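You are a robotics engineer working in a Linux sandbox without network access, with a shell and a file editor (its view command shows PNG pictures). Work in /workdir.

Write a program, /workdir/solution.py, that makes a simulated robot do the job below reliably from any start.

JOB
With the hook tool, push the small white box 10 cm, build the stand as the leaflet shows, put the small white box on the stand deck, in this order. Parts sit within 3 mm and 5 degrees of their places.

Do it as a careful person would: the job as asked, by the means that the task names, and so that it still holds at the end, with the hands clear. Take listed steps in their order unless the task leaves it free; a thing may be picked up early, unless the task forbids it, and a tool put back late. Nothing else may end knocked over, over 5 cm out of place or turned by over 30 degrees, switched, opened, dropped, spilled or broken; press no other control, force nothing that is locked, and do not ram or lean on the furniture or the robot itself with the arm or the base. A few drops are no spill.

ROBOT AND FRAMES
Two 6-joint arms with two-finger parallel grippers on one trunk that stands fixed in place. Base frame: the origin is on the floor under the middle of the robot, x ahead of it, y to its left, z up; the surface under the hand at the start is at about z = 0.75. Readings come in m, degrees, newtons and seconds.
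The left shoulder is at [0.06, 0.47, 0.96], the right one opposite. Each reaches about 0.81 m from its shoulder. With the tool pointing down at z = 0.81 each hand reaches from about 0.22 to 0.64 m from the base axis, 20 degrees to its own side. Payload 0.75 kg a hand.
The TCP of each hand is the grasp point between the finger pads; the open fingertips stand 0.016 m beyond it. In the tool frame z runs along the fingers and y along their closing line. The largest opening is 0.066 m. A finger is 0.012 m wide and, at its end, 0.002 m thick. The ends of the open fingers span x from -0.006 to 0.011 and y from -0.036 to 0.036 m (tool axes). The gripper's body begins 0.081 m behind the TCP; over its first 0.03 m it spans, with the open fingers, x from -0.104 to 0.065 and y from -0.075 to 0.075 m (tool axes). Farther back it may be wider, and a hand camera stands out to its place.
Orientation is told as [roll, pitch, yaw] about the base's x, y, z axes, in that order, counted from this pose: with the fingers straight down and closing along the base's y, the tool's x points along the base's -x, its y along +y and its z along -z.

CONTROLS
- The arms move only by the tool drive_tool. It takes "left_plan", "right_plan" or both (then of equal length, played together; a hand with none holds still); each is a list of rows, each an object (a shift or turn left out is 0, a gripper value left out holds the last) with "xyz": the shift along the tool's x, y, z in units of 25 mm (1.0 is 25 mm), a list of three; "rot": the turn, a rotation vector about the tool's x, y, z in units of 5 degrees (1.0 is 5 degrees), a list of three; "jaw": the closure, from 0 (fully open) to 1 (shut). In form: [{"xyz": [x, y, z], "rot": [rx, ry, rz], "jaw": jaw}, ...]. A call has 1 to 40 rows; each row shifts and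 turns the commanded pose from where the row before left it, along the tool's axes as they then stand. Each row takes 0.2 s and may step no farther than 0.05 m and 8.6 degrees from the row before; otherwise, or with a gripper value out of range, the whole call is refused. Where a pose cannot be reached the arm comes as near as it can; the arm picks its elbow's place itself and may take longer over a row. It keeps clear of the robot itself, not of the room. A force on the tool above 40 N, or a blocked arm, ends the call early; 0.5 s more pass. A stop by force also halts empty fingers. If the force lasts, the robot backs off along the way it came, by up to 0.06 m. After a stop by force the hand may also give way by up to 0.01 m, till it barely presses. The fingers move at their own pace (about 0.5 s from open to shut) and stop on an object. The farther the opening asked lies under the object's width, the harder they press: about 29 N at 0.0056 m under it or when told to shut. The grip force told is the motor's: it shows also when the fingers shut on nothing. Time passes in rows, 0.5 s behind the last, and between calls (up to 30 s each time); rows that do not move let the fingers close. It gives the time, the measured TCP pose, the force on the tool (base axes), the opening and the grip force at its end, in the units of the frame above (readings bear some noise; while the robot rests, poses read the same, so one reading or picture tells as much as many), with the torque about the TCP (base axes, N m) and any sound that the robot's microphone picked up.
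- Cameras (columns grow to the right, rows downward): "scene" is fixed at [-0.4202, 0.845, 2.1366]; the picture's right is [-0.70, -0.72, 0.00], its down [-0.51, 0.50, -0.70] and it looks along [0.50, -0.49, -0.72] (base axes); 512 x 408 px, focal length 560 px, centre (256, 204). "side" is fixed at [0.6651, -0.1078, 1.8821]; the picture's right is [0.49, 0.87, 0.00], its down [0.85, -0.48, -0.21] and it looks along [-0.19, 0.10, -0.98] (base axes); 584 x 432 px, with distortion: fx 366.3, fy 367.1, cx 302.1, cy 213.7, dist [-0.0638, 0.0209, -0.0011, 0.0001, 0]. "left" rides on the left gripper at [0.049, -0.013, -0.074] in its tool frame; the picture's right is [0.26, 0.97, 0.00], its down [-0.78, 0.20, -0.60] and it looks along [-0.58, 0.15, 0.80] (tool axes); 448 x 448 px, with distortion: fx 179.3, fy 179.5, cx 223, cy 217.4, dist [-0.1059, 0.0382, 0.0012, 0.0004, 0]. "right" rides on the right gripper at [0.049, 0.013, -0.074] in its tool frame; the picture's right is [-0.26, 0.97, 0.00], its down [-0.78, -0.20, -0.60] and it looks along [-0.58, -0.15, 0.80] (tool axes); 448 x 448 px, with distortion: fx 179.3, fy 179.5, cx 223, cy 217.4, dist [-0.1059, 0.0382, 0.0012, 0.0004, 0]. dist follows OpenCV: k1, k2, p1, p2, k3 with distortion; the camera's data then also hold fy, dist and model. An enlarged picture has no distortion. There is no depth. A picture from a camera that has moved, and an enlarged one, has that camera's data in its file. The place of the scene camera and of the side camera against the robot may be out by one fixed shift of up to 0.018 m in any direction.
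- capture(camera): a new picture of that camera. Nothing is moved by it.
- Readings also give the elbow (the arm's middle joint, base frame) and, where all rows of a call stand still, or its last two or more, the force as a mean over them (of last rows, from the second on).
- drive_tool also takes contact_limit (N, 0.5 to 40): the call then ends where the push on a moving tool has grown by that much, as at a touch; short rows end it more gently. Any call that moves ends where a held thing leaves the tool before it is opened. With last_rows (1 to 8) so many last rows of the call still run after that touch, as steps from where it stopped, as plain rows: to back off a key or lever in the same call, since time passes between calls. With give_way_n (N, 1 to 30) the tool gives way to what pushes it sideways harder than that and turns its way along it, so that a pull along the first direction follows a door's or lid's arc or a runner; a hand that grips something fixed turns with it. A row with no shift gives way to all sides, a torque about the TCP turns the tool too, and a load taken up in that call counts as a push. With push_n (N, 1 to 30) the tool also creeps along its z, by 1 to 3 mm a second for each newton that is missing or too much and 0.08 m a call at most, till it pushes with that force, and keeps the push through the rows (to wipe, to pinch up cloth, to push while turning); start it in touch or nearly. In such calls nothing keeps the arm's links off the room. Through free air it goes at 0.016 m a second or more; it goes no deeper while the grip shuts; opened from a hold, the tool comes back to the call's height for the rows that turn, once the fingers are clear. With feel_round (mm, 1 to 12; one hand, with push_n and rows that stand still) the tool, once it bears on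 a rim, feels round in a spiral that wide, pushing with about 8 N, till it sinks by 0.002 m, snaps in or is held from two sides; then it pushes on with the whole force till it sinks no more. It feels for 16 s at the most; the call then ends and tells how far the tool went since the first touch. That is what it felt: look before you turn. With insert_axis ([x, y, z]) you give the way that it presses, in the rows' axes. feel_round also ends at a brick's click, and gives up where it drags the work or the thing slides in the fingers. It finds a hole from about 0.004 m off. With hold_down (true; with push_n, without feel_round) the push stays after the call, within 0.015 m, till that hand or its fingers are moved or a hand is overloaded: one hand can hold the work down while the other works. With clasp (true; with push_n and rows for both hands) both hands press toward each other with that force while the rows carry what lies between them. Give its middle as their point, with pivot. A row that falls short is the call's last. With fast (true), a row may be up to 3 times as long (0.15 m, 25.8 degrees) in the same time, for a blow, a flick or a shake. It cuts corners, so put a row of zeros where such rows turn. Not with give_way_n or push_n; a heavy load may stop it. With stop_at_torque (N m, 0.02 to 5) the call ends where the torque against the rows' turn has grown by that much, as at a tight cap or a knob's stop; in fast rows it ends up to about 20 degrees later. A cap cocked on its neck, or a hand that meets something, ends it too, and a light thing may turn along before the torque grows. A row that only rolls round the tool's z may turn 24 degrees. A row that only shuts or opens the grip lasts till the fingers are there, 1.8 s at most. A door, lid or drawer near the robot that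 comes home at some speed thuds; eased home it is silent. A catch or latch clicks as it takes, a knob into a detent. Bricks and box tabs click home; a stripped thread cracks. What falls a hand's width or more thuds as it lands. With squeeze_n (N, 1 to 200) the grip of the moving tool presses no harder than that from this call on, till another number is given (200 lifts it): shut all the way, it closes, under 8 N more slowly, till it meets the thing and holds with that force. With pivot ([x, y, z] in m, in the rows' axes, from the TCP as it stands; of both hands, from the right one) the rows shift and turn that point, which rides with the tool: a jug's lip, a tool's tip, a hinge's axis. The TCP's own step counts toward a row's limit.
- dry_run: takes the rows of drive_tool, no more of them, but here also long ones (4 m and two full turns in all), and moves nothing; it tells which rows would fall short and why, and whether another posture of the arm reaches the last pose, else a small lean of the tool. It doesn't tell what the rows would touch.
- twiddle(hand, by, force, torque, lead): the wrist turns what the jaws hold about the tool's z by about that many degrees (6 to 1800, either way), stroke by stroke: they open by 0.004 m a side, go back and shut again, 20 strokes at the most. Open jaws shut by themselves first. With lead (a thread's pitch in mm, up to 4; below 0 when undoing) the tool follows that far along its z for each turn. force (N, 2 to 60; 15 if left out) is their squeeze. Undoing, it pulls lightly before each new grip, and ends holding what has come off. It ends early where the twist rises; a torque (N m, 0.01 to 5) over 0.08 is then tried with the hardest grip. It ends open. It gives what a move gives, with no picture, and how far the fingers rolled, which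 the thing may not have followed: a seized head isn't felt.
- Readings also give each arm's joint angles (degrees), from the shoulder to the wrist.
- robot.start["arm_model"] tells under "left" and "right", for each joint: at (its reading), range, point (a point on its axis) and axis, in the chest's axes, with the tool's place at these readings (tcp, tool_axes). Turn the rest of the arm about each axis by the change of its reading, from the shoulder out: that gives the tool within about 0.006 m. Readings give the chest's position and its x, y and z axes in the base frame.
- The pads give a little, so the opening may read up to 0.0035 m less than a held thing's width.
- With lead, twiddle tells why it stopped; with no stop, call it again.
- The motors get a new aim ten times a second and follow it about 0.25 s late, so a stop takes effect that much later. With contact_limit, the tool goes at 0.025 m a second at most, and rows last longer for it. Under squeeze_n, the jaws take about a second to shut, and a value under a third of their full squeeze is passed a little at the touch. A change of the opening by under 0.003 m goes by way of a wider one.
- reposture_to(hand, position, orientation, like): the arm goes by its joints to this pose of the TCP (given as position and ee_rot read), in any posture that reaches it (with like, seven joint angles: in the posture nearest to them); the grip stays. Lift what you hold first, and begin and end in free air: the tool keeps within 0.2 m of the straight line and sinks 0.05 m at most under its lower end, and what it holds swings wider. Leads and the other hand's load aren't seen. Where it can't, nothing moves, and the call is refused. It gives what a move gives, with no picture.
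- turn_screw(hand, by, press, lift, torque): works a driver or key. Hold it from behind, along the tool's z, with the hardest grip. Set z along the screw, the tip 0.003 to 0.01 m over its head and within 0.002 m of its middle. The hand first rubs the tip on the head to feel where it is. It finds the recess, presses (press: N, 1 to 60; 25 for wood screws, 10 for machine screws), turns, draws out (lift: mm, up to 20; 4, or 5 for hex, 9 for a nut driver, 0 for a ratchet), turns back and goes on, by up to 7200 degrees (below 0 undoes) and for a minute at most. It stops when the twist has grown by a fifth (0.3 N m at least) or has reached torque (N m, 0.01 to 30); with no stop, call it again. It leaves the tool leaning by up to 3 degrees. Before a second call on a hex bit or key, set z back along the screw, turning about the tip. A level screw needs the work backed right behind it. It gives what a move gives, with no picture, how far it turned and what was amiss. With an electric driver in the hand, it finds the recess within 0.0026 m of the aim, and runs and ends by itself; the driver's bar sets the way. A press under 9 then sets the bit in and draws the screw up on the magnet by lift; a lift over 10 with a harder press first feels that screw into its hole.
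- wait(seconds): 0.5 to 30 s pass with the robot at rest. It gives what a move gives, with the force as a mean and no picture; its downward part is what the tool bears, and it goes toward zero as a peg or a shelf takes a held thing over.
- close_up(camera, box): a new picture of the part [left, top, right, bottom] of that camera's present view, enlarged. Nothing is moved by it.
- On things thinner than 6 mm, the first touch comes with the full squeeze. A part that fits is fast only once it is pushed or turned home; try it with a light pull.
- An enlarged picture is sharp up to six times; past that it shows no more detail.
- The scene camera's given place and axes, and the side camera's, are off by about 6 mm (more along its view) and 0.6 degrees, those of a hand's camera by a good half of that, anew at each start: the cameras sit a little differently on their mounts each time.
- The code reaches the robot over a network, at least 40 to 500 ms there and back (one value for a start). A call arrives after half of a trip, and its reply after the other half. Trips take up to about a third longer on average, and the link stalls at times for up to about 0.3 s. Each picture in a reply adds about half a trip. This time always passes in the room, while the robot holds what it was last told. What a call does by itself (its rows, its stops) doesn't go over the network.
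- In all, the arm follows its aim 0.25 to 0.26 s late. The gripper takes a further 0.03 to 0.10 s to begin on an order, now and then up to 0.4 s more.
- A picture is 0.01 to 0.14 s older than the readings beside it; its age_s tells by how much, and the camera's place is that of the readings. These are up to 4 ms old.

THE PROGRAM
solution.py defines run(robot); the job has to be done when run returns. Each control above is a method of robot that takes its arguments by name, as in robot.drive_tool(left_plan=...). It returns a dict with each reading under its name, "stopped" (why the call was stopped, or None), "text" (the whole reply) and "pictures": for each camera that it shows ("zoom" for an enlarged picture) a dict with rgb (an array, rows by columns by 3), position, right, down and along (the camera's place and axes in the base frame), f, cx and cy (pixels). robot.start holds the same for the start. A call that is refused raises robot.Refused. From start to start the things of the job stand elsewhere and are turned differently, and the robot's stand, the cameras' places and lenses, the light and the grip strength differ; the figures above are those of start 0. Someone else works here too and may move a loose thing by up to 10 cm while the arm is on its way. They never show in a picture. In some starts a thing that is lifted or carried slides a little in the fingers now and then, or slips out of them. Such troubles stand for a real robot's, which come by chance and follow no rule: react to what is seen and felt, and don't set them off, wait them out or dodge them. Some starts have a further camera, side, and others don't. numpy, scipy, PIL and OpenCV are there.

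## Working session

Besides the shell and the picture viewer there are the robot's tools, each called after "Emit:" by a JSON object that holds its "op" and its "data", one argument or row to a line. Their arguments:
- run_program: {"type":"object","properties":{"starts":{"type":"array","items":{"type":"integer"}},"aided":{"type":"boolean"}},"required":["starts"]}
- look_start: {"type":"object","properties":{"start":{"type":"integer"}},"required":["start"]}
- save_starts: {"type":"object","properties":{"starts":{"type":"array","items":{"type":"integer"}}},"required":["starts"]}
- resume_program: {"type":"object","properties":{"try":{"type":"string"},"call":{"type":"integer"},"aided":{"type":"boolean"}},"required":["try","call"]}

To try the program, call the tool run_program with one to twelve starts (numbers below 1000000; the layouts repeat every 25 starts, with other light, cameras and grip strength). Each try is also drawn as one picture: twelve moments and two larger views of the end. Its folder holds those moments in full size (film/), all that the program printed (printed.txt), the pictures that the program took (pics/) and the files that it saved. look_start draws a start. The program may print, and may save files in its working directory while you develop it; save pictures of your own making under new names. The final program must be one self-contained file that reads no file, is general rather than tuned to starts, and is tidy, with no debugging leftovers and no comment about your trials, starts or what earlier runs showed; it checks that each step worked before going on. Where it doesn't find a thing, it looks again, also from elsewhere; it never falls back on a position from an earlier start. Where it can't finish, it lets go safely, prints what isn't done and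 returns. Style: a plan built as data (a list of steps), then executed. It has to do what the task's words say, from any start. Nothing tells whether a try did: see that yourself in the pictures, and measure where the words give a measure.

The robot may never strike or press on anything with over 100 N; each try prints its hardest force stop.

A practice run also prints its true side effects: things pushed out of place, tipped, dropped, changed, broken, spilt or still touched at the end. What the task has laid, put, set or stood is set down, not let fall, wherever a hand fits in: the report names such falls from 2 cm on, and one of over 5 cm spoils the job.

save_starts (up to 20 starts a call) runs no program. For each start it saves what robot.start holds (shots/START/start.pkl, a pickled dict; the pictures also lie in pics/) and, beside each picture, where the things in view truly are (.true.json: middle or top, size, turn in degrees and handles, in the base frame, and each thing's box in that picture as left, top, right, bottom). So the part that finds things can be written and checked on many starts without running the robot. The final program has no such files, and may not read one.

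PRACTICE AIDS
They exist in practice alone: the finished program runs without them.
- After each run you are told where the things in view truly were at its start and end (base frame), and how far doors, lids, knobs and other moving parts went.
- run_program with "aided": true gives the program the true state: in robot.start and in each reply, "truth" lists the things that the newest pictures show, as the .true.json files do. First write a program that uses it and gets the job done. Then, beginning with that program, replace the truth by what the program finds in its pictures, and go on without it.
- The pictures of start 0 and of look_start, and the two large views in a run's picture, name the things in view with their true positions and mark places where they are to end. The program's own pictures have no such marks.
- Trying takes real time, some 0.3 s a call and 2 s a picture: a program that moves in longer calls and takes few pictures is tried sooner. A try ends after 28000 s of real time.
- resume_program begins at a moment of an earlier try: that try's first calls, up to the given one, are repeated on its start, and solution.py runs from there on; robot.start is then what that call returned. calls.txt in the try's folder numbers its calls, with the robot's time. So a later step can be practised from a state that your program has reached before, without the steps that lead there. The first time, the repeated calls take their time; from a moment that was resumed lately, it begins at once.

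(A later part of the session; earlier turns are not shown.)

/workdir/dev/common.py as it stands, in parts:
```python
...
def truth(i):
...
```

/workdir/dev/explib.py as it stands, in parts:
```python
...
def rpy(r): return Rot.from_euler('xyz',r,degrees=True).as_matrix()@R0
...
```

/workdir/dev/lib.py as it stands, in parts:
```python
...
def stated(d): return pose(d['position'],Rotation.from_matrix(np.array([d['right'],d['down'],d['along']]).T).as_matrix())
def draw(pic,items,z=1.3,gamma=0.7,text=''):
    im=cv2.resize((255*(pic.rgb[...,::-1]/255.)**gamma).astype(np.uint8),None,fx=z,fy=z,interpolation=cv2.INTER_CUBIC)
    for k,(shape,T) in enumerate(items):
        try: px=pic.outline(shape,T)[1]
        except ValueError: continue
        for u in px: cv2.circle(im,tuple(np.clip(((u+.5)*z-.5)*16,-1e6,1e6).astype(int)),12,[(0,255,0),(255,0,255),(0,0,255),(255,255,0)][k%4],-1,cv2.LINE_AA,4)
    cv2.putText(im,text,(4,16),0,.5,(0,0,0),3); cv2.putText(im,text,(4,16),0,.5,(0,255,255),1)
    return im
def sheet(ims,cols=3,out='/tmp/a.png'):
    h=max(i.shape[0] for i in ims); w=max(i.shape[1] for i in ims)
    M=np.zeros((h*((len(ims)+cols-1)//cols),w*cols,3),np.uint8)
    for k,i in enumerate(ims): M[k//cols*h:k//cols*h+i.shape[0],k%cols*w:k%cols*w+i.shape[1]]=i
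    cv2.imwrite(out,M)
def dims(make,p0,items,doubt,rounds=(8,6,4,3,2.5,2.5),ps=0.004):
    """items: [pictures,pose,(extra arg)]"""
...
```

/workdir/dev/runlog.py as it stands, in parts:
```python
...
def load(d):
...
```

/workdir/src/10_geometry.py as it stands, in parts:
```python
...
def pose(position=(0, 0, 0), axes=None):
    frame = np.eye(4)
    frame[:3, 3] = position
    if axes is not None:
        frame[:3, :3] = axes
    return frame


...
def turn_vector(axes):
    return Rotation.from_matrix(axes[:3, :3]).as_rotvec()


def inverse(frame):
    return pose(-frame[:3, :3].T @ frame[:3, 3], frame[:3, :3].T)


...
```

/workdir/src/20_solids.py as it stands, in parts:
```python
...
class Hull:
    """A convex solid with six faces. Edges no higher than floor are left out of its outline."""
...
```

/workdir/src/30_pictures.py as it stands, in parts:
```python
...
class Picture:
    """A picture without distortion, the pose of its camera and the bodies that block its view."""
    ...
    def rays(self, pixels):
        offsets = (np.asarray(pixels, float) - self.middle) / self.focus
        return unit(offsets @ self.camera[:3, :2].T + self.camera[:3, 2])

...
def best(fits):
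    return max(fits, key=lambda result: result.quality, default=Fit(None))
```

```bash
cd /workdir && cat src/10_geometry.py src/20_solids.py src/30_pictures.py
```

```text
"""Push the white box with the hook, build the stand of the leaflet and put the box on it.

Things are found by fitting solid models to the pictures of the hand cameras. The same pictures
calibrate the arms, so all poses below are true ones in the base frame, as 4 x 4 matrices.
"""
import itertools
from dataclasses import dataclass, field

import cv2
import numpy as np
from scipy.spatial.transform import Rotation

DEG = np.pi / 180
TABLE = 0.75
X, Y, Z = np.eye(3)


class Failed(Exception):
    """An action did not have its effect."""


# ---------------------------------------------------------------- geometry

def pose(position=(0, 0, 0), axes=None):
    frame = np.eye(4)
    frame[:3, 3] = position
    if axes is not None:
        frame[:3, :3] = axes
    return frame


def turn(vector):
    """The rotation matrix of a rotation vector."""
    return cv2.Rodrigues(np.array(vector, float))[0]


def turn_vector(axes):
    return Rotation.from_matrix(axes[:3, :3]).as_rotvec()


def inverse(frame):
    return pose(-frame[:3, :3].T @ frame[:3, 3], frame[:3, :3].T)


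def place(frame, points):
    return np.asarray(points) @ frame[:3, :3].T + frame[:3, 3]


def twist(six):
    return pose(six[:3], turn(six[3:]))


def untwist(frame):
    return np.r_[frame[:3, 3], turn_vector(frame)]


def flat(x, y, yaw=0.0, z=TABLE):
    return pose((x, y, z), turn(yaw * Z))


def shifted(frame, shift):
    return pose(shift) @ frame


def turned(frame, vector, pivot):
    return pose(pivot, turn(vector)) @ pose(-np.asarray(pivot)) @ frame


def between(a, b, share):
    spin = turn(share * turn_vector(b[:3, :3] @ a[:3, :3].T))
    return pose(a[:3, 3] + share * (b[:3, 3] - a[:3, 3]), spin @ a[:3, :3])


def length(vectors):
    return np.linalg.norm(vectors, axis=-1)


def unit(vectors):
    return vectors / np.maximum(length(vectors), 1e-12)[..., None]


def bearing(vector):
    return np.arctan2(vector[1], vector[0])


def heading(angle):
    return np.array([np.cos(angle), np.sin(angle), 0.0])


def wrap(angle, period=2 * np.pi):
    return (angle + period / 2) % period - period / 2


def angle_between(a, b):
    return np.arccos(np.clip(unit(a) @ unit(b), -1, 1))


def swing(a, b):
    """The smallest rotation vector that takes direction a to direction b."""
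    return unit(np.cross(a, b) + 1e-10 * X) * angle_between(a, b)


def solve(residuals, start, scales):
    """Robust least squares with a unit prior on each unknown; one step for each outlier scale.

    Returns the unknowns and the information that the residuals hold about them.
    """
    x = np.array(start, float)
    for scale in scales:
        r, weight = residuals(x)
        slope = np.array([residuals(x + 1e-4 * d)[0] - r for d in np.eye(len(x))]).T / 1e-4
        weighted = slope.T * (weight / (1 + (r / scale) ** 2) ** 2)
        information = weighted @ slope
        x = x - np.linalg.solve(information + np.eye(len(x)), weighted @ r + x)
    return x, information


# ---------------------------------------------------------------- solids
# A shape is a list of solids. A solid tells its outline as seen from an eye, which rays it stops
# and how far points are from it. An outline is an array with a row for each sample: point,
# tangent, outward direction and contrast. A contrast weighs the log colour inside against that
# outside; EITHER stands for any change of colour.

LIGHT = (1 / 3, 1 / 3, 1 / 3)
DARK = (-1 / 3, -1 / 3, -1 / 3)
EITHER = (0, 0, 0)
YELLOW = (0.6, 0.4, -1)
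NOT_YELLOW = (-0.6, -0.4, 1)
HUES = {"red": (1, -0.5, -0.5), "green": (-0.5, 1, -0.5), "blue": (-0.7, -0.3, 1)}


def samples(points, *columns):
    return np.hstack([points] + [np.broadcast_to(column, points.shape) for column in columns])


def line(a, b, outward, contrast):
    count = int(np.clip(length(b - a) / 0.0015, 2, 30))
    return samples(a + np.outer((np.arange(count) + 0.5) / count, b - a), unit(b - a), outward, contrast)


def circle(centre, axes, radius, contrast):
    angles = np.arange(24) * 15 * DEG
    outward = np.outer(np.cos(angles), axes[:, 0]) + np.outer(np.sin(angles), axes[:, 1])
    return samples(centre + radius * outward, np.cross(axes[:, 2], outward), outward, contrast)


class Hull:
    """A convex solid with six faces. Edges no higher than floor are left out of its outline."""

    def __init__(self, corners, contrast=None, creases=None, floor=-1.0):
        self.corners = np.array(corners, float)
        self.contrasts = (None, contrast, creases)
        index = np.arange(8).reshape(2, 2, 2)
        faces = [index.take(side, axis).ravel() for axis in range(3) for side in (0, 1)]
        quads = self.corners[np.array(faces)]
        normals = unit(np.cross(quads[:, 3] - quads[:, 0], quads[:, 2] - quads[:, 1]))
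        outward = ((quads.mean(1) - self.corners.mean(0)) * normals).sum(1)
        self.normals = normals * np.sign(outward)[:, None]
        self.offsets = (quads.mean(1) * self.normals).sum(1)
        self.edges = []
        for i, j in itertools.combinations(range(6), 2):
            ends = self.corners[np.intersect1d(faces[i], faces[j])]
            if len(ends) and ends[:, 2].max() > floor:
                self.edges.append((i, j, ends))

    def outline(self, eye):
        seen = (self.normals @ eye > self.offsets).astype(int)
        return [line(*ends, self.normals[i] + self.normals[j], self.contrasts[seen[i] + seen[j]])
                for i, j, ends in self.edges if self.contrasts[seen[i] + seen[j]]]

    def stops(self, points, rays):
        rate = rays @ self.normals.T + 1e-12
        share = (self.offsets - 3e-4 - points @ self.normals.T) / rate
        return np.where(rate < 0, share, 0).max(1) < np.where(rate > 0, share, 1).min(1)

    def distance(self, points):
        beyond = points @ self.normals.T - self.offsets
        return length(np.maximum(beyond, 0)) + np.minimum(beyond.max(-1), 0)


def block(low, high, *looks, **more):
    return Hull(list(itertools.product(*zip(low, high))), *looks, **more)


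class Rod:
    """A cylinder from a to b, with the contrasts of its sides and of its rims at a and b."""

    def __init__(self, a, b, radius, sides=None, rim_a=None, rim_b=None):
        self.a, self.b, self.radius = np.array(a, float), np.array(b, float), radius
        self.axes, self.span = turn(swing(Z, self.b - self.a)), length(self.b - self.a)
        self.sides, self.rims = sides, ((self.a, rim_a), (self.b, rim_b))

    def outline(self, eye):
        lines = [circle(end, self.axes, self.radius, rim) for end, rim in self.rims if rim]
        toward = ((eye - self.a) @ self.axes)[:2]
        if self.sides and length(toward) > 1.5 * self.radius:
            for sign in (-1, 1):
                out = self.axes @ heading(bearing(toward) + sign * np.arccos(self.radius / length(toward)))
                lines.append(line(self.a + self.radius * out, self.b + self.radius * out, out, self.sides))
        return lines

    def stops(self, points, rays):
        points, rays = (points - self.a) @ self.axes, rays @ self.axes + 1e-12
        rate = (rays[:, :2] ** 2).sum(1)
        nearest = -(points[:, :2] * rays[:, :2]).sum(1) / rate
        excess = ((points[:, :2] ** 2).sum(1) - (self.radius - 2e-4) ** 2) / rate
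        half = np.sqrt(np.maximum(nearest ** 2 - excess, 0))
        ends = np.array([-points[:, 2], self.span - points[:, 2]]) / rays[:, 2]
        return np.maximum(nearest - half, ends.min(0)).clip(1e-3) < np.minimum(nearest + half, ends.max(0)).clip(max=1)

    def distance(self, points):
        points = (points - self.a) @ self.axes
        beyond = np.stack([length(points[..., :2]) - self.radius,
                           abs(points[..., 2] - self.span / 2) - self.span / 2], -1)
        return length(np.maximum(beyond, 0)) + np.minimum(beyond.max(-1), 0)


def upright(at, low, high, radius, *looks, **more):
    return Rod((*at, low), (*at, high), radius, *looks, **more)


class Ball:
    def __init__(self, centre, radius, contrast=None):
        self.centre, self.radius, self.contrast = np.array(centre, float), radius, contrast

    def outline(self, eye):
        toward = eye - self.centre
        sine = min(self.radius / length(toward), 1)
        rim = (self.centre + sine ** 2 * toward, turn(swing(Z, toward)), self.radius * np.sqrt(1 - sine ** 2))
        return [circle(*rim, self.contrast)] if self.contrast else []

    def stops(self, points, rays):
        share = (((self.centre - points) * rays).sum(1) / (rays ** 2).sum(1)).clip(0, 1)
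        return self.distance(points + share[:, None] * rays) < -2e-4

    def distance(self, points):
        return length(points - self.centre) - self.radius


class Print:
    """A polygon printed on a solid."""

    def __init__(self, corners, contrast):
        self.corners = np.array(corners, float)
        self.lines = [line(a, b, (a + b) / 2 - self.corners.mean(0), contrast)
                      for a, b in zip(self.corners, np.roll(self.corners, 1, 0))]

    def outline(self, eye):
        return self.lines

    def stops(self, points, rays):
        return np.zeros(len(points), bool)

    def distance(self, points):
        return np.full(points.shape[:-1], np.inf)


def hidden(points, eye, bodies):
    """Which points are hidden from the eye by the bodies, each a shape with its pose."""
    result = np.zeros(len(points), bool)
    for shape, frame in bodies:
        local = place(inverse(frame), points)
        rays = place(inverse(frame), eye) - local
        for solid in shape:
            result |= solid.stops(local, rays)
    return result


def distance(points, shape, frame):
    local = place(inverse(frame), points)
    return np.min([solid.distance(local) for solid in shape], 0)


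# ---------------------------------------------------------------- fitting shapes to pictures

class Picture:
    """A picture without distortion, the pose of its camera and the bodies that block its view."""

    def __init__(self, shot, camera, blinds=()):
        self.rgb = shot["rgb"]
        self.smooth = cv2.GaussianBlur(self.rgb.astype(np.float32), (0, 0), 0.7)
        self.focus, self.middle = shot["f"], np.array([shot["cx"], shot["cy"]]) - 0.5
        self.camera, self.blinds = camera, list(blinds)

    @property
    def eye(self):
        return self.camera[:3, 3]

    def pixels(self, points):
        local = (points - self.eye) @ self.camera[:3, :3]
        return local[..., :2] / np.maximum(local[..., 2:], 1e-3) * self.focus + self.middle

    def rays(self, pixels):
        offsets = (np.asarray(pixels, float) - self.middle) / self.focus
        return unit(offsets @ self.camera[:3, :2].T + self.camera[:3, 2])

    def on_level(self, pixels, height):
        rays = self.rays(pixels)
        return self.eye + rays * (height - self.eye[2]) / np.minimum(rays[..., 2:], -1e-3)

    def shows(self, points, bodies=()):
        pixels = self.pixels(points)
        inside = ((pixels > 2) & (pixels < np.array(self.rgb.shape[1::-1]) - 3)).all(-1)
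        return inside & ~hidden(points, self.eye, self.blinds + list(bodies))

    def colours(self, pixels):
        grid = np.clip(pixels, -1e4, 1e4).astype(np.float32).reshape(len(pixels), -1, 2)
        colours = cv2.remap(self.smooth, grid, None, cv2.INTER_LINEAR, borderMode=cv2.BORDER_REPLICATE)
        return colours.reshape(*pixels.shape[:-1], 3)

    def outline(self, shape, frame, bodies=()):
        """The visible outline of a shape: points in its frame, their pixels, normals and contrasts."""
        eye = place(inverse(frame), self.eye)
        rows = np.vstack([part for solid in shape for part in solid.outline(eye)])
        rows = rows[self.shows(place(frame, rows[:, :3]), [(shape, frame), *bodies])]
        pixels = self.pixels(place(frame, rows[:, :3]))
        along, out = (self.pixels(place(frame, rows[:, :3] + 1e-4 * rows[:, k:k + 3])) - pixels for k in (3, 6))
        normals = unit(along[:, ::-1] * (1, -1))
        return rows[:, :3], pixels, normals * np.sign((normals * out).sum(1))[:, None], rows[:, 9:]

    def edges(self, pixels, normals, contrasts, reach):
        """The best edge within reach of each outline sample, and how clear it is (0 to 1)."""
        steps = np.arange(-int(reach) - 3, int(reach) + 4)
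        across = pixels[:, None] + steps[:, None] * normals[:, None]
        along = (normals[:, ::-1] * (1, -1))[:, None]
        profile = np.mean([self.colours(across + side * along) for side in (-1.5, 0, 1.5)], 0)
        drop = np.log(profile[:, :-2] + 12) - np.log(profile[:, 2:] + 12)
        signed = contrasts.any(1)[:, None]
        response = np.where(signed, (drop * contrasts[:, None]).sum(2), length(drop) / 1.7)
        inner = response[:, 2:-2]
        peaks = (inner >= response[:, 1:-3]) & (inner >= response[:, 3:-1])
        score = peaks * np.minimum(inner, 0.25 + 0.2 * inner) * np.exp(-0.5 * (steps[3:-3] / reach) ** 2)
        window = score.argmax(1)[:, None] + np.arange(5)
        slope = length(profile[:, :-2] - profile[:, 2:]) * (response > 0)
        mass = np.take_along_axis(slope, window, 1) ** 2 + 1e-9
        offset = (mass * steps[1:-1][window]).sum(1) / mass.sum(1)
        strength = np.take_along_axis(response, window, 1)[:, 2] * (score.max(1) > 0)
        return pixels + offset[:, None] * normals, np.clip((strength - 0.025) / 0.08, 0, 1)


@dataclass
class Fit:
    pose: np.ndarray
    quality: float = 0.0
    information: np.ndarray = None


def fit(shape, guess, doubt, pictures, reach=0.004, about=None, bodies=()):
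    """Move a shape from a guess till its outline lies on the edges in the pictures.

    doubt holds the guess's deviations along and round the axes of the frame about (the shape's
    own if left out); edges are sought reach metres wide. The quality is the share of the visible
    outline that ends on an edge.
    """
    about = guess if about is None else about
    doubt, local = np.array(doubt, float), inverse(about) @ guess
    x, result = np.zeros(6), Fit(guess)

    def residuals(y):
        frame = about @ twist(y * doubt) @ local
        gaps = [((picture.pixels(place(frame, points)) - edge) * normals).sum(1) / width
                for picture, points, normals, width, edge, _ in matches]
        return np.concatenate(gaps), 4 * np.concatenate([match[-1] for match in matches])

    for share in (1, 0.8, 0.6, 0.4, 0.2, 0, 0):
        matches = []
        for picture in pictures:
            points, pixels, normals, contrasts = picture.outline(shape, result.pose, bodies)
            if len(points) > 10:
                scale = picture.focus / np.median(length(place(result.pose, points) - picture.eye))
                width = 2.5 * np.clip(reach * scale / 2.5, 1, 20) ** share
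                matches.append((picture, points, normals, width, *picture.edges(pixels, normals, contrasts, width)))
        if not matches:
            return Fit(guess)
        x, information = solve(residuals, x, (0.7, 0.4, 0.25))
        result.pose, result.information = about @ twist(x * doubt) @ local, information / np.outer(doubt, doubt)
    gaps, weights = residuals(x)
    result.quality = np.mean((abs(gaps) < 0.5) & (weights > 0.8))
    return result


def best(fits):
    return max(fits, key=lambda result: result.quality, default=Fit(None))
```

```bash
cd /workdir && cat dev/explib.py dev/runlog.py dev/lib.py dev/m1.py dev/common.py dev/mont.py
```

```text
import numpy as np, pickle, time
from scipy.spatial.transform import Rotation as Rot
R0=np.diag([-1.,1,-1])
def rpy(r): return Rot.from_euler('xyz',r,degrees=True).as_matrix()@R0
def ori(yaw=0,tilt=0,az=None):
    az=yaw if az is None else az
    ax=np.array([np.sin(np.radians(az)),-np.cos(np.radians(az)),0])
    return Rot.from_rotvec(ax*np.radians(tilt)).as_matrix()@rpy([0,0,yaw])
class X:
    def __init__(s,robot):
        s.r=robot; s.log=[]; s.n=0; s.last=dict(robot.start); s.note('start',{},robot.start)
        s.cmd={h:s.pose(h) for h in('left','right')}
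    def note(s,name,kw,r):
        d={k:v for k,v in r.items() if k!='pictures'}
        d['pictures']={c:{k:v for k,v in p.items() if k!='rgb'} for c,p in r.get('pictures',{}).items()}
        s.log.append(dict(n=s.n,name=name,kw=kw,r=d,cmd=dict(getattr(s,'cmd',{})),t=time.time()))
    def call(s,name,**kw):
        r=getattr(s.r,name)(**kw); s.n+=1; s.note(name,kw,r)
        s.last.update(r); return r
    def pose(s,h): return np.array(s.last[h+'_position']),rpy(s.last[h+'_ee_rot'])
    def rows(s,h,p,R,jaw=None,step=0.03,rs=7,n=None):
        p0,Ra=s.cmd[h]; p=np.array(p,float); R=Ra if R is None else R
        rv=Rot.from_matrix(Ra.T@R).as_rotvec()
        n=n or max(1,int(np.ceil(np.linalg.norm(p-p0)/step)),int(np.ceil(np.degrees(np.linalg.norm(rv))/rs)))
        out=[]
        for i in range(n):
            Ri=Ra@Rot.from_rotvec(rv*i/n).as_matrix()
            row={'xyz':(Ri.T@(p-p0)/n/0.025).tolist(),'rot':(np.degrees(rv)/n/5).tolist()}
            if jaw is not None: row['jaw']=jaw
            out.append(row)
        s.cmd[h]=(p,R); return out
    def move(s,h,p,R=None,jaw=None,step=0.03,hold=0,quiet=False,**kw):
        rows=s.rows(h,p,R,jaw,step)+[{}]*hold
        r=s.call('drive_tool',**{h+'_plan':rows},**kw)
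        if not quiet: s.show(h,r)
        return r
    def show(s,h,r):
        q,Q=s.pose(h); p,R=s.cmd[h]
        print(s.n,h,'t',r['clock'],'at',q,'err',np.round((q-p)*1e3,1),np.round(np.degrees(Rot.from_matrix(Q@R.T).as_rotvec()),1),'F',r[h+'_ft_force'],'w',r[h+'_grip_width'],r[h+'_grip_force'],r['stopped'] or '')
    def save(s): pickle.dump(s.log,open('log.pkl','wb'))
def Rz(a): c,s=np.cos(a),np.sin(a); return np.array([[c,-s,0],[s,c,0],[0,0,1]])
def Ry(a): c,s=np.cos(a),np.sin(a); return np.array([[c,0,s],[0,1,0],[-s,0,c]])
SH={'left':np.array([0.06,0.47,0.96]),'right':np.array([0.06,-0.47,0.96])}
LU=np.hypot(0.06,0.3); AU=np.arctan2(0.06,0.3); LT=0.1998
def fk(h,q):
    A=Rz(q[0]); F=A@Ry(q[1]+q[2]); R=F@Rz(q[3])@Ry(q[4])@Rz(q[5])
    return SH[h]+A@Ry(q[1])@[0.06,0,0.3]+F[:,2]*0.3+R[:,2]*LT,R
def ik(h,p,R):
    w=np.array(p)-R[:,2]*LT-SH[h]; d=np.linalg.norm(w)
    q1=np.arctan2(w[1],w[0]); el=np.arctan2(np.hypot(w[0],w[1]),w[2])
    q2=el-np.arccos(np.clip((LU**2+d*d-0.09)/(2*LU*d),-1,1))-AU
    q3=np.arccos(np.clip((d*d-LU**2-0.09)/(2*LU*0.3),-1,1))+AU
    M=(Rz(q1)@Ry(q2+q3)).T@R
    return np.array([q1,q2,q3,np.arctan2(M[1,2],M[0,2]),np.arccos(M[2,2]),np.arctan2(M[2,1],-M[2,0])])
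def jac(h,q):
    p,R=fk(h,q); J=np.zeros((6,6))
    for i in range(6):
        d=np.array(q,float); d[i]+=1e-6; p2,R2=fk(h,d)
        J[:3,i]=(p2-p)/1e-6; J[3:,i]=Rot.from_matrix(R2@R.T).as_rotvec()/1e-6
    return J
def thing(r,name,k=0): return [t for t in r['truth'] if t['name']==name and 'centre' in t][k]
def mount(x,h):
    s=x.r.start; p=s['pictures'][h]; R=rpy(s[h+'_ee_rot'])
    return R.T@(p['position']-s[h+'_position']), R.T@np.array([p['right'],p['down'],p['along']]).T
def zoom(x,cam,P,rad):
    c=x.r.start['pictures'][cam]
    if cam in SH:
        t,C=mount(x,cam); p,R=x.pose(cam); t=p+R@t; C=R@C
    else: t=c['position']; C=np.array([c['right'],c['down'],c['along']]).T
    v=C.T@(np.array(P)-t); u=v[:2]/v[2]; r2=u@u; k=c.get('dist',[0,0])
    uv=u*(1+k[0]*r2+k[1]*r2*r2)*c['f']+[c['cx'],c['cy']]; H,W=c['rgb'].shape[:2]
    w=min(c['f']*rad/v[2]*np.sqrt(1+r2),H/2-1)
    uv=np.clip(uv,w,[W-w,H-w])
    return x.call('close_up',camera=cam,box=[int(uv[0]-w),int(uv[1]-w),int(uv[0]+w),int(uv[1]+w)])
import pickle,glob,json,cv2,numpy as np
def load(d):
    L=pickle.load(open(d+'/log.pkl','rb'))
    files=sorted([f for f in glob.glob(d+'/pics/*.png') if '/000_' not in f],key=lambda f:int(f.split('/')[-1].split('_')[0]))
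    last={}; out=[]; k=0
    for e in L:
        last.update(e['r'])
        if e['name'] in('capture','close_up'):
            p=dict(list(e['r']['pictures'].values())[0]); p['rgb']=cv2.imread(files[k])[...,::-1].copy(); p['file']=files[k]; k+=1
            out.append(dict(n=e['n'],cam=e['kw']['camera'],kw=e['kw'],pic=p,r=dict(last),cmd=e.get('cmd')))
    return L,out
import sys,glob,pickle,time; sys.path.insert(0,'/workdir/dev')
for _f in sorted(glob.glob('/workdir/src/*.py')): exec(compile(open(_f).read(),_f,'exec'))
import runlog, explib
np.set_printoptions(linewidth=220,suppress=True,formatter={'float':lambda v:'%.2f'%v})
def stated(d): return pose(d['position'],Rotation.from_matrix(np.array([d['right'],d['down'],d['along']]).T).as_matrix())
def draw(pic,items,z=1.3,gamma=0.7,text=''):
    im=cv2.resize((255*(pic.rgb[...,::-1]/255.)**gamma).astype(np.uint8),None,fx=z,fy=z,interpolation=cv2.INTER_CUBIC)
    for k,(shape,T) in enumerate(items):
        try: px=pic.outline(shape,T)[1]
        except ValueError: continue
        for u in px: cv2.circle(im,tuple(np.clip(((u+.5)*z-.5)*16,-1e6,1e6).astype(int)),12,[(0,255,0),(255,0,255),(0,0,255),(255,255,0)][k%4],-1,cv2.LINE_AA,4)
    cv2.putText(im,text,(4,16),0,.5,(0,0,0),3); cv2.putText(im,text,(4,16),0,.5,(0,255,255),1)
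    return im
def sheet(ims,cols=3,out='/tmp/a.png'):
    h=max(i.shape[0] for i in ims); w=max(i.shape[1] for i in ims)
    M=np.zeros((h*((len(ims)+cols-1)//cols),w*cols,3),np.uint8)
    for k,i in enumerate(ims): M[k//cols*h:k//cols*h+i.shape[0],k%cols*w:k%cols*w+i.shape[1]]=i
    cv2.imwrite(out,M)
def dims(make,p0,items,doubt,rounds=(8,6,4,3,2.5,2.5),ps=0.004):
    """items: [pictures,pose,(extra arg)]"""
    from scipy.spatial import cKDTree
    p=np.array(p0,float); doubt=np.array(doubt,float)
    for width in rounds:
        A=np.eye(len(p))/ps**2; b=np.zeros(len(p)); qs=[]
        Hs=[]
        for it in items:
            Jp,Jx,R,W=[],[],[],[]
            for pic in it[0]:
                mk=lambda p:make(*p,*getattr(pic,'extra',()))
                T=it[1]; P,px,n,c=pic.outline(mk(p),T)
                if len(P)<10: continue
                q,w=pic.edges(px,n,c,width); eye=place(inverse(T),pic.eye)
                res=lambda P,T:((pic.pixels(place(T,P))-q)*n).sum(1)
                r=res(P,T); J=[]
                for k in range(len(p)):
                    d=p.copy(); d[k]+=1e-7; F=np.vstack([e for s in mk(d) for e in s.outline(eye)])[:,:3]; dd,idx=cKDTree(F).query(P)
                    J.append((res(F[idx],T)-r)/1e-7*(dd<1e-6))
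                Jp.append(np.array(J).T); Jx.append(np.array([(res(P,T@twist(d*1e-6))-r)/1e-6 for d in np.eye(6)]).T); R.append(r); W.append(w/(1+(r/(width/2.5))**2)**2)
            if not R: continue
            Jp,Jx,r,w=np.vstack(Jp),np.vstack(Jx),np.concatenate(R),np.concatenate(W); qs.append(np.mean((abs(r)<1.2)&(w>.1)))
            Hx=np.linalg.inv(Jx.T@(Jx*w[:,None])+np.diag(1/doubt**2)); C=Jp.T@(Jx*w[:,None]); g=Jx.T@(w*r)
            if len(it)>2: g=g+untwist(inverse(it[2])@it[1])/doubt**2
            A+=Jp.T@(Jp*w[:,None])-C@Hx@C.T; b+=Jp.T@(w*r)-C@Hx@g; Hs.append((it,Hx,C,g))
        dp=-np.linalg.solve(A,b); p=p+dp
        for it,Hx,C,g in Hs: it[1]=it[1]@twist(-Hx@(g+C.T@dp))
    print(p*1e3,'q',np.array(qs))
    return p
from lib import *
R={s:runlog.load(f'/workdir/runs/006_start{s}') for s in(12,3,19)}
def T0(s,nm,dz=None):
    t=explib.thing(R[s][0][0]['r'],nm); return flat(*t['centre'][:2],t['yaw']*DEG,t['foot_top_z'][0] if dz is None else t['centre'][2]+dz)
def init(shape,s,i,T,reach,span=0.025,step=0.0125,tilt=.05):
    e=R[s][1][i]; pic=Picture(e['pic'],stated(e['pic'])); g=np.arange(-span,span+1e-6,step)
    f=best(fit(shape,shifted(T,pic.camera[:3,:2]@[a,b]),[.01]*3+[tilt]*3,[pic],reach) for a in g for b in g)
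    print(s,i,'%.2f'%f.quality,end='; '); return [[pic],f.pose]
def deck(t=.008,hr=.0045,px=.076,py=.052,pr=.003,ph=.018,hx=.025,hy=.05,hy2=.062):
    return [block((-.086,-.062,0),(.086,.062,t),YELLOW,EITHER),block((-hx,hy,t),(hx,hy2,.032),EITHER,EITHER,floor=t)]+[upright((a,b),t-1e-4,t,hr,rim_b=DARK) for a in(-.052,.052) for b in(-.038,.038)]+[upright(a,t,ph,pr,NOT_YELLOW,NOT_YELLOW,EITHER) for a in[(-px,py),(px,py),(px,-py)]]
def box(m=.019):
    sq=np.array([[-1,-1],[-1,1],[1,1],[1,-1]])*m
    return [block((-.034,-.034,0),(.034,.034,.068),EITHER,EITHER,floor=0),Print(np.c_[sq,[.068]*4],DARK)]+[Print(np.c_[[.034]*4,sq+[0,.034]]@turn(k*90*DEG*Z),DARK) for k in range(4)]
if __name__=='__main__':
    ims=[]
    items=[init(deck(),s,i,T0(s,'stand deck',-.016),.02,.01,.02,.1) for s in R for i in(7,28,29,30)]
    p=dims(deck,deck.__defaults__,items,[.01]*3+[.1]*3,rounds=(10,8,8,6,6,4,3,2.5,2.5)); ims+=[draw(it[0][0],[(deck(*p),it[1])],1.0) for it in items[1:12:3]]
    items=[init(box(),s,i,T0(s,'small white box'),.008) for s in R for i in(20,21)]
    p=dims(box,box.__defaults__,items,[.01]*3+[.1]*3); ims+=[draw(it[0][0],[(box(*p),it[1])],1.0) for it in items[:4]]
    sheet(ims,4)
import json, pickle, glob, numpy as np
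def truth(i):
    out={}
    legs=[]
    for f in glob.glob(f'/workdir/shots/{i}/pics/*.true.json'):
        for t in json.load(open(f))['things']:
            if 'centre' not in t: 
                out['goal']=t; continue
            if t['name']=='stand leg':
                if not any(np.allclose(l['centre'],t['centre']) for l in legs): legs.append(t)
            else: out[t['name']]=t
    out['legs']=legs
    return out
def start(i): return pickle.load(open(f'/workdir/shots/{i}/start.pkl','rb'))
import sys
from PIL import Image, ImageDraw
def mont(files,out,cols=3,scale=1.0):
    ims=[Image.open(f).convert('RGB') for f in files]
    ims=[im.resize((int(im.width*scale),int(im.height*scale)),Image.LANCZOS) for im in ims]
    w=max(i.width for i in ims);h=max(i.height for i in ims)
    rows=(len(ims)+cols-1)//cols
    M=Image.new('RGB',(w*cols,h*rows))
    d=ImageDraw.Draw(M)
    for i,im in enumerate(ims):
        M.paste(im,((i%cols)*w,(i//cols)*h))
        d.text(((i%cols)*w+3,(i//cols)*h+3),files[i].split('/')[-1],fill=(0,255,0))
    M.save(out)
if __name__=='__main__':
    mont(sys.argv[4:],sys.argv[1],int(sys.argv[2]),float(sys.argv[3]))
```

View /workdir/start0/pics/000_side.png

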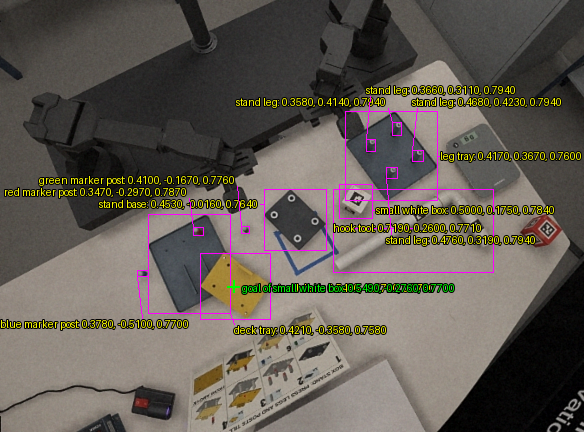

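View /workdir/start0/pics/000_scene.png

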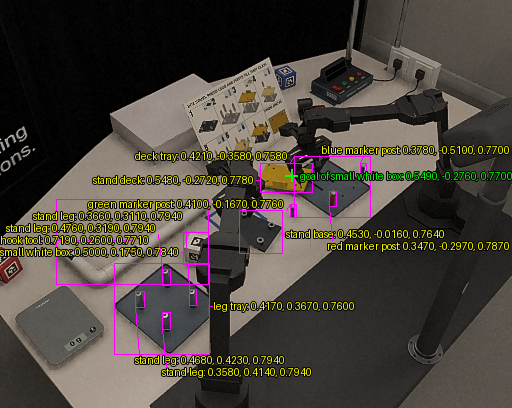

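```bash
cd /workdir && python -c "
import json
d=json.load(open('shots/0/pics/000_side.true.json'))
for t in d['things']: print(t)
print({k:v for k,v in d.items() if k!='things'})
"; cat solution.py | sed -n 75,130p
```

```text
{'name': 'hook tool', 'centre': [0.719, 0.26, 0.771], 'size': [0.463, 0.213, 0.046], 'yaw': -87.0, 'tilt': 1, 'foot_top_z': [0.746, 0.797], 'box': [333, 189, 493, 272]}
{'name': 'small white box', 'centre': [0.5, 0.175, 0.784], 'size': [0.068, 0.068, 0.068], 'yaw': -61.0, 'tilt': 0, 'foot_top_z': [0.75, 0.818], 'box': [339, 184, 372, 218]}
{'name': 'stand base', 'centre': [0.453, -0.016, 0.764], 'size': [0.16, 0.12, 0.028], 'yaw': 16.0, 'tilt': 0, 'foot_top_z': [0.75, 0.778], 'box': [264, 189, 326, 250]}
{'name': 'stand deck', 'centre': [0.548, -0.272, 0.778], 'size': [0.172, 0.124, 0.032], 'yaw': 27.0, 'tilt': 7, 'foot_top_z': [0.75, 0.807], 'box': [200, 253, 270, 319]}
{'name': 'stand leg', 'centre': [0.468, 0.423, 0.794], 'size': [0.018, 0.018, 0.076], 'yaw': -85.0, 'tilt': 0, 'foot_top_z': [0.756, 0.832], 'box': [412, 150, 423, 161]}
{'name': 'stand leg', 'centre': [0.476, 0.319, 0.794], 'size': [0.018, 0.018, 0.076], 'yaw': -85.0, 'tilt': 0, 'foot_top_z': [0.756, 0.832], 'box': [386, 167, 397, 178]}
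{'name': 'stand leg', 'centre': [0.358, 0.414, 0.794], 'size': [0.018, 0.018, 0.076], 'yaw': -85.0, 'tilt': 0, 'foot_top_z': [0.756, 0.832], 'box': [392, 122, 401, 135]}
{'name': 'stand leg', 'centre': [0.366, 0.311, 0.794], 'size': [0.018, 0.018, 0.076], 'yaw': -85.0, 'tilt': 0, 'foot_top_z': [0.756, 0.832], 'box': [366, 139, 375, 151]}
{'name': 'red marker post', 'centre': [0.347, -0.297, 0.787], 'size': [0.016, 0.016, 0.066], 'yaw': -91.0, 'tilt': 0, 'foot_top_z': [0.754, 0.82], 'box': [193, 227, 203, 235]}
{'name': 'green marker post', 'centre': [0.41, -0.167, 0.776], 'size': [0.016, 0.016, 0.053], 'yaw': -47.0, 'tilt': 0, 'foot_top_z': [0.75, 0.803], 'box': [241, 226, 249, 233]}
{'name': 'blue marker post', 'centre': [0.378, -0.51, 0.77], 'size': [0.016, 0.016, 0.041], 'yaw': -25.0, 'tilt': 0, 'foot_top_z': [0.75, 0.791], 'box': [137, 270, 148, 276]}
{'name': 'stand deck', 'top': [0.549, -0.276, 0.77], 'size': [0.092, 0.092], 'yaw': 27.0}
{'name': 'deck tray', 'centre': [0.421, -0.358, 0.758], 'size': [0.21, 0.24, 0.016], 'yaw': -91.0, 'tilt': 0, 'foot_top_z': [0.75, 0.766], 'box': [148, 214, 230, 313]}
{'name': 'leg tray', 'centre': [0.417, 0.367, 0.76], 'size': [0.21, 0.24, 0.02], 'yaw': -85.0, 'tilt': 0, 'foot_top_z': [0.75, 0.77], 'box': [345, 111, 437, 200]}
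{'time_s': 0.0}
def run(robot):
    x=X(robot); rng=np.random.default_rng(1)
    def sync(h,p,rot):
        x.call('reposture_to',hand=h,position=list(p),orientation=list(rot)); x.cmd[h]=(np.array(p),rpy(rot))
    try:
        for h,s in(('left',1),('right',-1)):
            x.move(h,[0.30,0.45*s,1.06],ori(0),quiet=True); sync(h,[0.30,0.47*s,1.06],[0,0,0])
        for cam in('scene','side'):
          for nm,rad in[('stand deck',.1),('hook tool',.25),('small white box',.06),('stand leg',.05),('red marker post',.04),('green marker post',.04),('blue marker post',.04)]:
            zoom(x,cam,thing(robot.start,nm)['centre'],rad)
        for h,s in(('left',1),('right',-1)):
            x.move(h,[0.3,0.17*s,0.93],ori(-20*s,0),hold=2,quiet=True)
            for jaw in(0,0.4,0.75):
                x.move(h,x.cmd[h][0],jaw=jaw,hold=4,quiet=True); x.call('close_up',camera=h,box=[124,130,324,330])
            x.call('close_up',camera=h,box=[0,0,448,448])
            for P,tilt in [([0.36,0.0,0.90],25),([0.4,0.35*s,0.92],10)]:
                P=np.array(P); az=np.degrees(np.arctan2(*(P-SH[h])[1::-1])); R=ori(az,tilt); q=ik(h,P,R)
                x.move(h,P,R,jaw=0,hold=2,quiet=True)
                for k in range(6):
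                    sg=rng.choice([-1,1],6) if k%2==0 else -sg
                    for a in(1.2,1.6,1.6) if k<2 else (1.2,1.3,1.4):
                        x.move(h,*fk(h,q+np.radians(a)*sg*[.6,1.2,.8,1,.8,1]),quiet=True,hold=1 if k>=4 else 0)
            names=[('stand deck',.11,.2),('blue marker post',.035,.17),('green marker post',.04,.18),('red marker post',.05,.18)] if h=='right' else [('stand leg',.055,.2),('small white box',.07,.25),('hook tool',.3,.36)]
            t,C=mount(x,h)
            for nm,rad,d in names:
                B=np.array(thing(robot.start,nm)['centre']); az=np.degrees(np.arctan2(*(B-SH[h])[1::-1]))
                for yaw in(-35,35) if nm!='stand deck' else (-80,0,80):
                    far=np.linalg.norm((B-SH[h])[:2])
                    R=ori(az+yaw,30 if far>.6 else 18,az+yaw*(0.2 if far>.6 else 1)); ray=R@np.array([-0.4,0.1*s,0.91])
                    x.move(h,B-ray*d-R@t,R,hold=3,quiet=True); zoom(x,h,B,rad)
            x.move(h,[0.30,0.47*s,1.06],ori(0),quiet=True)
    finally: x.save()
```

```bash
cd /workdir/dev && cat > /tmp/t.py <<'E'
from lib import *
import common
print([ (i,common.truth(i)['small white box']['size'][0]) for i in range(30) if 'small white box' in common.truth(i)])
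L,P=runlog.load('/workdir/runs/006_start3')
ims=[draw(Picture(P[i]['pic'],stated(P[i]['pic'])),[],1.0,0.5,str(i)) for i in (14,15,16,17,24,26,18,19)]
sheet(ims,4)
for h in('left','right'):
    s=L[0]['r']; p=s['pictures'][h]; T=pose(s[h+'_position'],explib.rpy(s[h+'_ee_rot']))
    print(np.round(inverse(T)@stated(p)*1000))
E
cp /tmp/t.py t.py; python t.py
```

```text
[(0, 0.068), (1, 0.068), (2, 0.068), (3, 0.068), (4, 0.068), (5, 0.068), (6, 0.068), (7, 0.068), (8, 0.068), (9, 0.068), (10, 0.068), (11, 0.068), (12, 0.068), (13, 0.068), (14, 0.068), (15, 0.068), (16, 0.068), (17, 0.068), (18, 0.068), (19, 0.068), (20, 0.068), (21, 0.068), (22, 0.068), (23, 0.068), (24, 0.068), (25, 0.068), (26, 0.068), (27, 0.068), (28, 0.068), (29, 0.068)]
[[258.00 -775.00 -577.00 48.00]
 [966.00 206.00 154.00 -12.00]
 [-0.00 -598.00 802.00 -74.00]
 [0.00 0.00 0.00 1000.00]]
[[-255.00 -776.00 -577.00 48.00]
 [967.00 -205.00 -152.00 14.00]
 [-0.00 -596.00 803.00 -75.00]
 [0.00 0.00 0.00 1000.00]]
```

View /tmp/a.png

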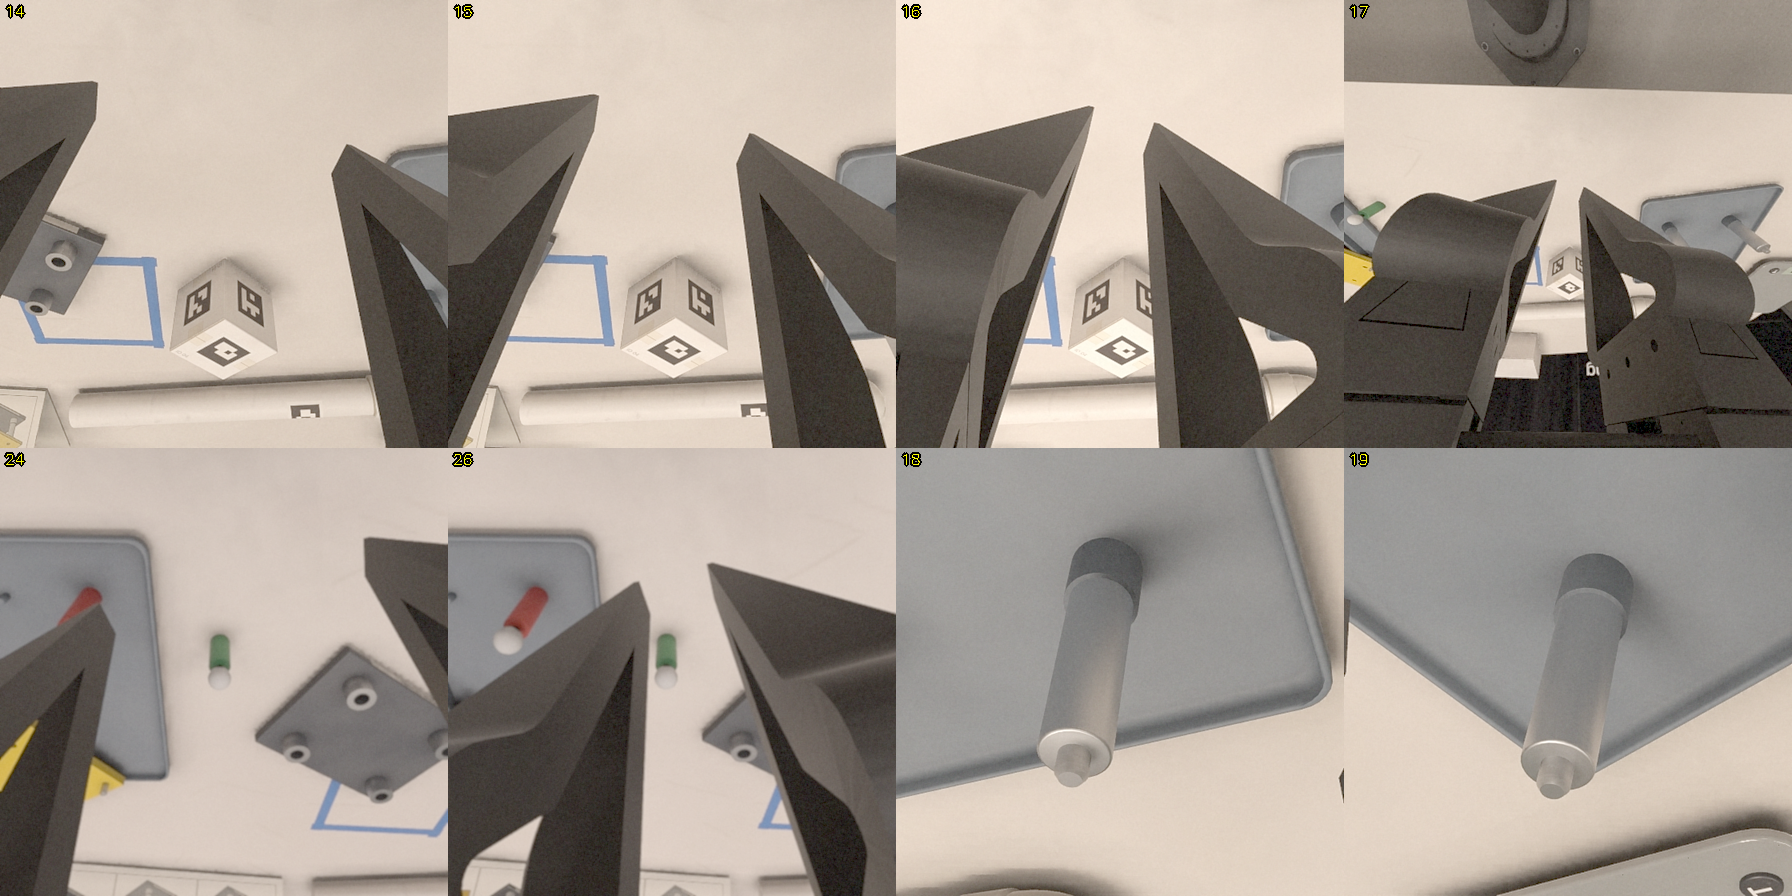

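```bash
cd /workdir/dev && cat > m2.py <<'E'
from lib import *
def finger(x0,x1,X0,X1,e0,e1,t0,t1,w):
    out=[]
    for s in(-1,1):
        c=[(x,s*(w/2+y),z) for z,xs,ys in((-.02,(X0,X1),(e1,t1)),(.016,(x0,x1),(e0,t0))) for x in xs for y in ys]
        out.append(Hull(c,DARK,None,floor=-.02))
    return out
def groups():
    G=[]
    for d in sorted(glob.glob('/workdir/runs/00[56]_*')):
        L,P=runlog.load(d)
        for h in('left','right'):
            pics=[]
            for e in P:
                if e['cam']==h and e['kw'].get('box')==[124,130,324,330] and e['r'][h+'_grip_width']>.01:
                    T=pose(e['r'][h+'_position'],explib.rpy(e['r'][h+'_ee_rot'])); M=inverse(T)@stated(e['pic'])
                    p=Picture(e['pic'],M); p.extra=(e['r'][h+'_grip_width'],); pics.append(p)
            if pics: G.append((d[-12:],h,pics))
    return G
if __name__=='__main__':
    G=groups()
    for d,h,p in G: print(d,h,[q.extra[0] for q in p],p[0].eye*1e3,turn_vector(p[0].camera)/DEG)
    p=[g for g in G if g[0].endswith('13') and g[1]=='right'][0][2][0]
    for a,b,s in(((98,145.5),(186,124.5),-1),((113.5,174),(196.5,156),-1),((344,85),(245,109),1)):
        ra,rb=p.rays(a),p.rays(b); k=np.linalg.lstsq(np.c_[ra,-rb],s*Y*(.0659-.016)/2,rcond=None)[0]; print((p.eye+k[0]*ra)*1e3)
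E
python m2.py
```

```text
/005_start13 left [0.0659, 0.0402, 0.0172] [48.51 -12.27 -74.56] [-31.14 -23.98 72.42]
/005_start13 right [0.0659, 0.0402, 0.016] [48.84 13.99 -74.77] [-25.65 -33.35 100.78]
/005_start18 left [0.0655, 0.0392, 0.0163] [47.76 -12.55 -74.92] [-31.10 -23.86 72.46]
/005_start18 right [0.0659, 0.0396, 0.0166] [47.54 13.09 -73.90] [-25.56 -33.38 100.83]
/005_start22 left [0.066, 0.04, 0.0169] [48.67 -12.10 -74.12] [-31.24 -23.95 72.40]
/005_start22 right [0.065, 0.04, 0.0169] [49.57 14.01 -73.27] [-25.78 -33.30 100.71]
/005_start24 left [0.066, 0.04, 0.017] [48.96 -13.32 -73.15] [-31.17 -24.02 72.45]
/005_start24 right [0.066, 0.04, 0.016] [48.63 11.50 -74.59] [-25.71 -33.44 100.80]
/006_start12 left [0.0659, 0.04, 0.0159] [48.66 -13.94 -74.03] [-31.27 -23.95 72.43]
/006_start12 right [0.0659, 0.04, 0.0159] [49.99 11.83 -74.51] [-25.75 -33.34 100.77]
/006_start19 left [0.0659, 0.04, 0.0158] [48.11 -12.00 -73.87] [-31.12 -24.05 72.34]
/006_start19 right [0.0659, 0.04, 0.0158] [47.31 13.51 -74.52] [-25.65 -33.38 100.68]
s/006_start3 left [0.0659, 0.0401, 0.016] [48.39 -12.05 -74.22] [-31.25 -23.87 72.41]
s/006_start3 right [0.0659, 0.0401, 0.0169] [47.90 13.31 -74.08] [-25.79 -33.35 100.70]
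[8.75 -31.14 15.28]
[-1.44 -31.50 16.37]
[8.42 34.52 16.11]
```

```bash
cd /workdir/dev && cat > t.py <<'E'
from m2 import *
G=groups(); p0=[-.005,.007,-.012,.015,0,0,.002,.016]
items=[]
for d,h,pics in G:
    f=best(fit(finger(*p0,pics[0].extra[0]),pose((a,b,0)),[.003]*3+[.005]*3,[pics[0]],.006,about=pics[0].camera) for a in(-.003,0,.003) for b in (-.003,0,.003))
    items.append([pics,f.pose,np.eye(4)])
p=dims(finger,p0,items,[.003]*3+[.006]*3,rounds=(16,12,12,8,8,6,4,3,2.5,2.5,2.5))
for (d,h,pics),it in zip(G,items):
    M=inverse(it[1])@pics[0].camera; print(d,h,pics[0].eye*1e3,M[:3,3]*1e3,turn_vector(it[1])/DEG)
ims=[draw(q,[(finger(*p,*q.extra),it[1])],1.2,.5) for it in (items[0],items[3]) for q in it[0]]
sheet(ims,3)
E
python t.py
```

```text
[-2.12 7.80 -14.70 15.09 0.02 3.52 1.74 17.65] q [0.79 0.94 0.90 0.49 0.85 0.90 0.96 0.93 0.93 0.87 0.94 0.98 0.85 0.93]
/005_start13 left [48.51 -12.27 -74.56] [46.99 -14.41 -72.89] [-0.66 -0.07 -0.03]
/005_start13 right [48.84 13.99 -74.77] [48.27 12.43 -75.93] [0.09 -0.08 0.05]
/005_start18 left [47.76 -12.55 -74.92] [49.66 -15.91 -74.40] [0.51 0.14 0.67]
/005_start18 right [47.54 13.09 -73.90] [50.30 19.08 -78.83] [-0.59 0.12 -0.41]
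/005_start22 left [48.67 -12.10 -74.12] [45.68 -12.71 -69.40] [-0.25 -0.17 -0.19]
/005_start22 right [49.57 14.01 -73.27] [48.92 9.85 -71.60] [0.34 0.19 0.07]
/005_start24 left [48.96 -13.32 -73.15] [44.15 -14.56 -70.70] [-0.07 -0.02 -0.09]
/005_start24 right [48.63 11.50 -74.59] [51.96 14.66 -81.10] [0.25 -0.28 -0.02]
/006_start12 left [48.66 -13.94 -74.03] [46.60 -14.38 -76.33] [-0.52 -0.14 0.17]
/006_start12 right [49.99 11.83 -74.51] [46.89 10.64 -70.39] [0.21 -0.15 -0.29]
/006_start19 left [48.11 -12.00 -73.87] [53.15 -11.65 -72.34] [0.13 -0.08 -0.07]
/006_start19 right [47.31 13.51 -74.52] [50.05 16.34 -70.66] [-0.14 0.18 -0.20]
s/006_start3 left [48.39 -12.05 -74.22] [47.75 -11.05 -74.82] [-0.54 0.14 -0.61]
s/006_start3 right [47.90 13.31 -74.08] [48.00 9.39 -67.75] [0.21 0.08 -0.02]
```

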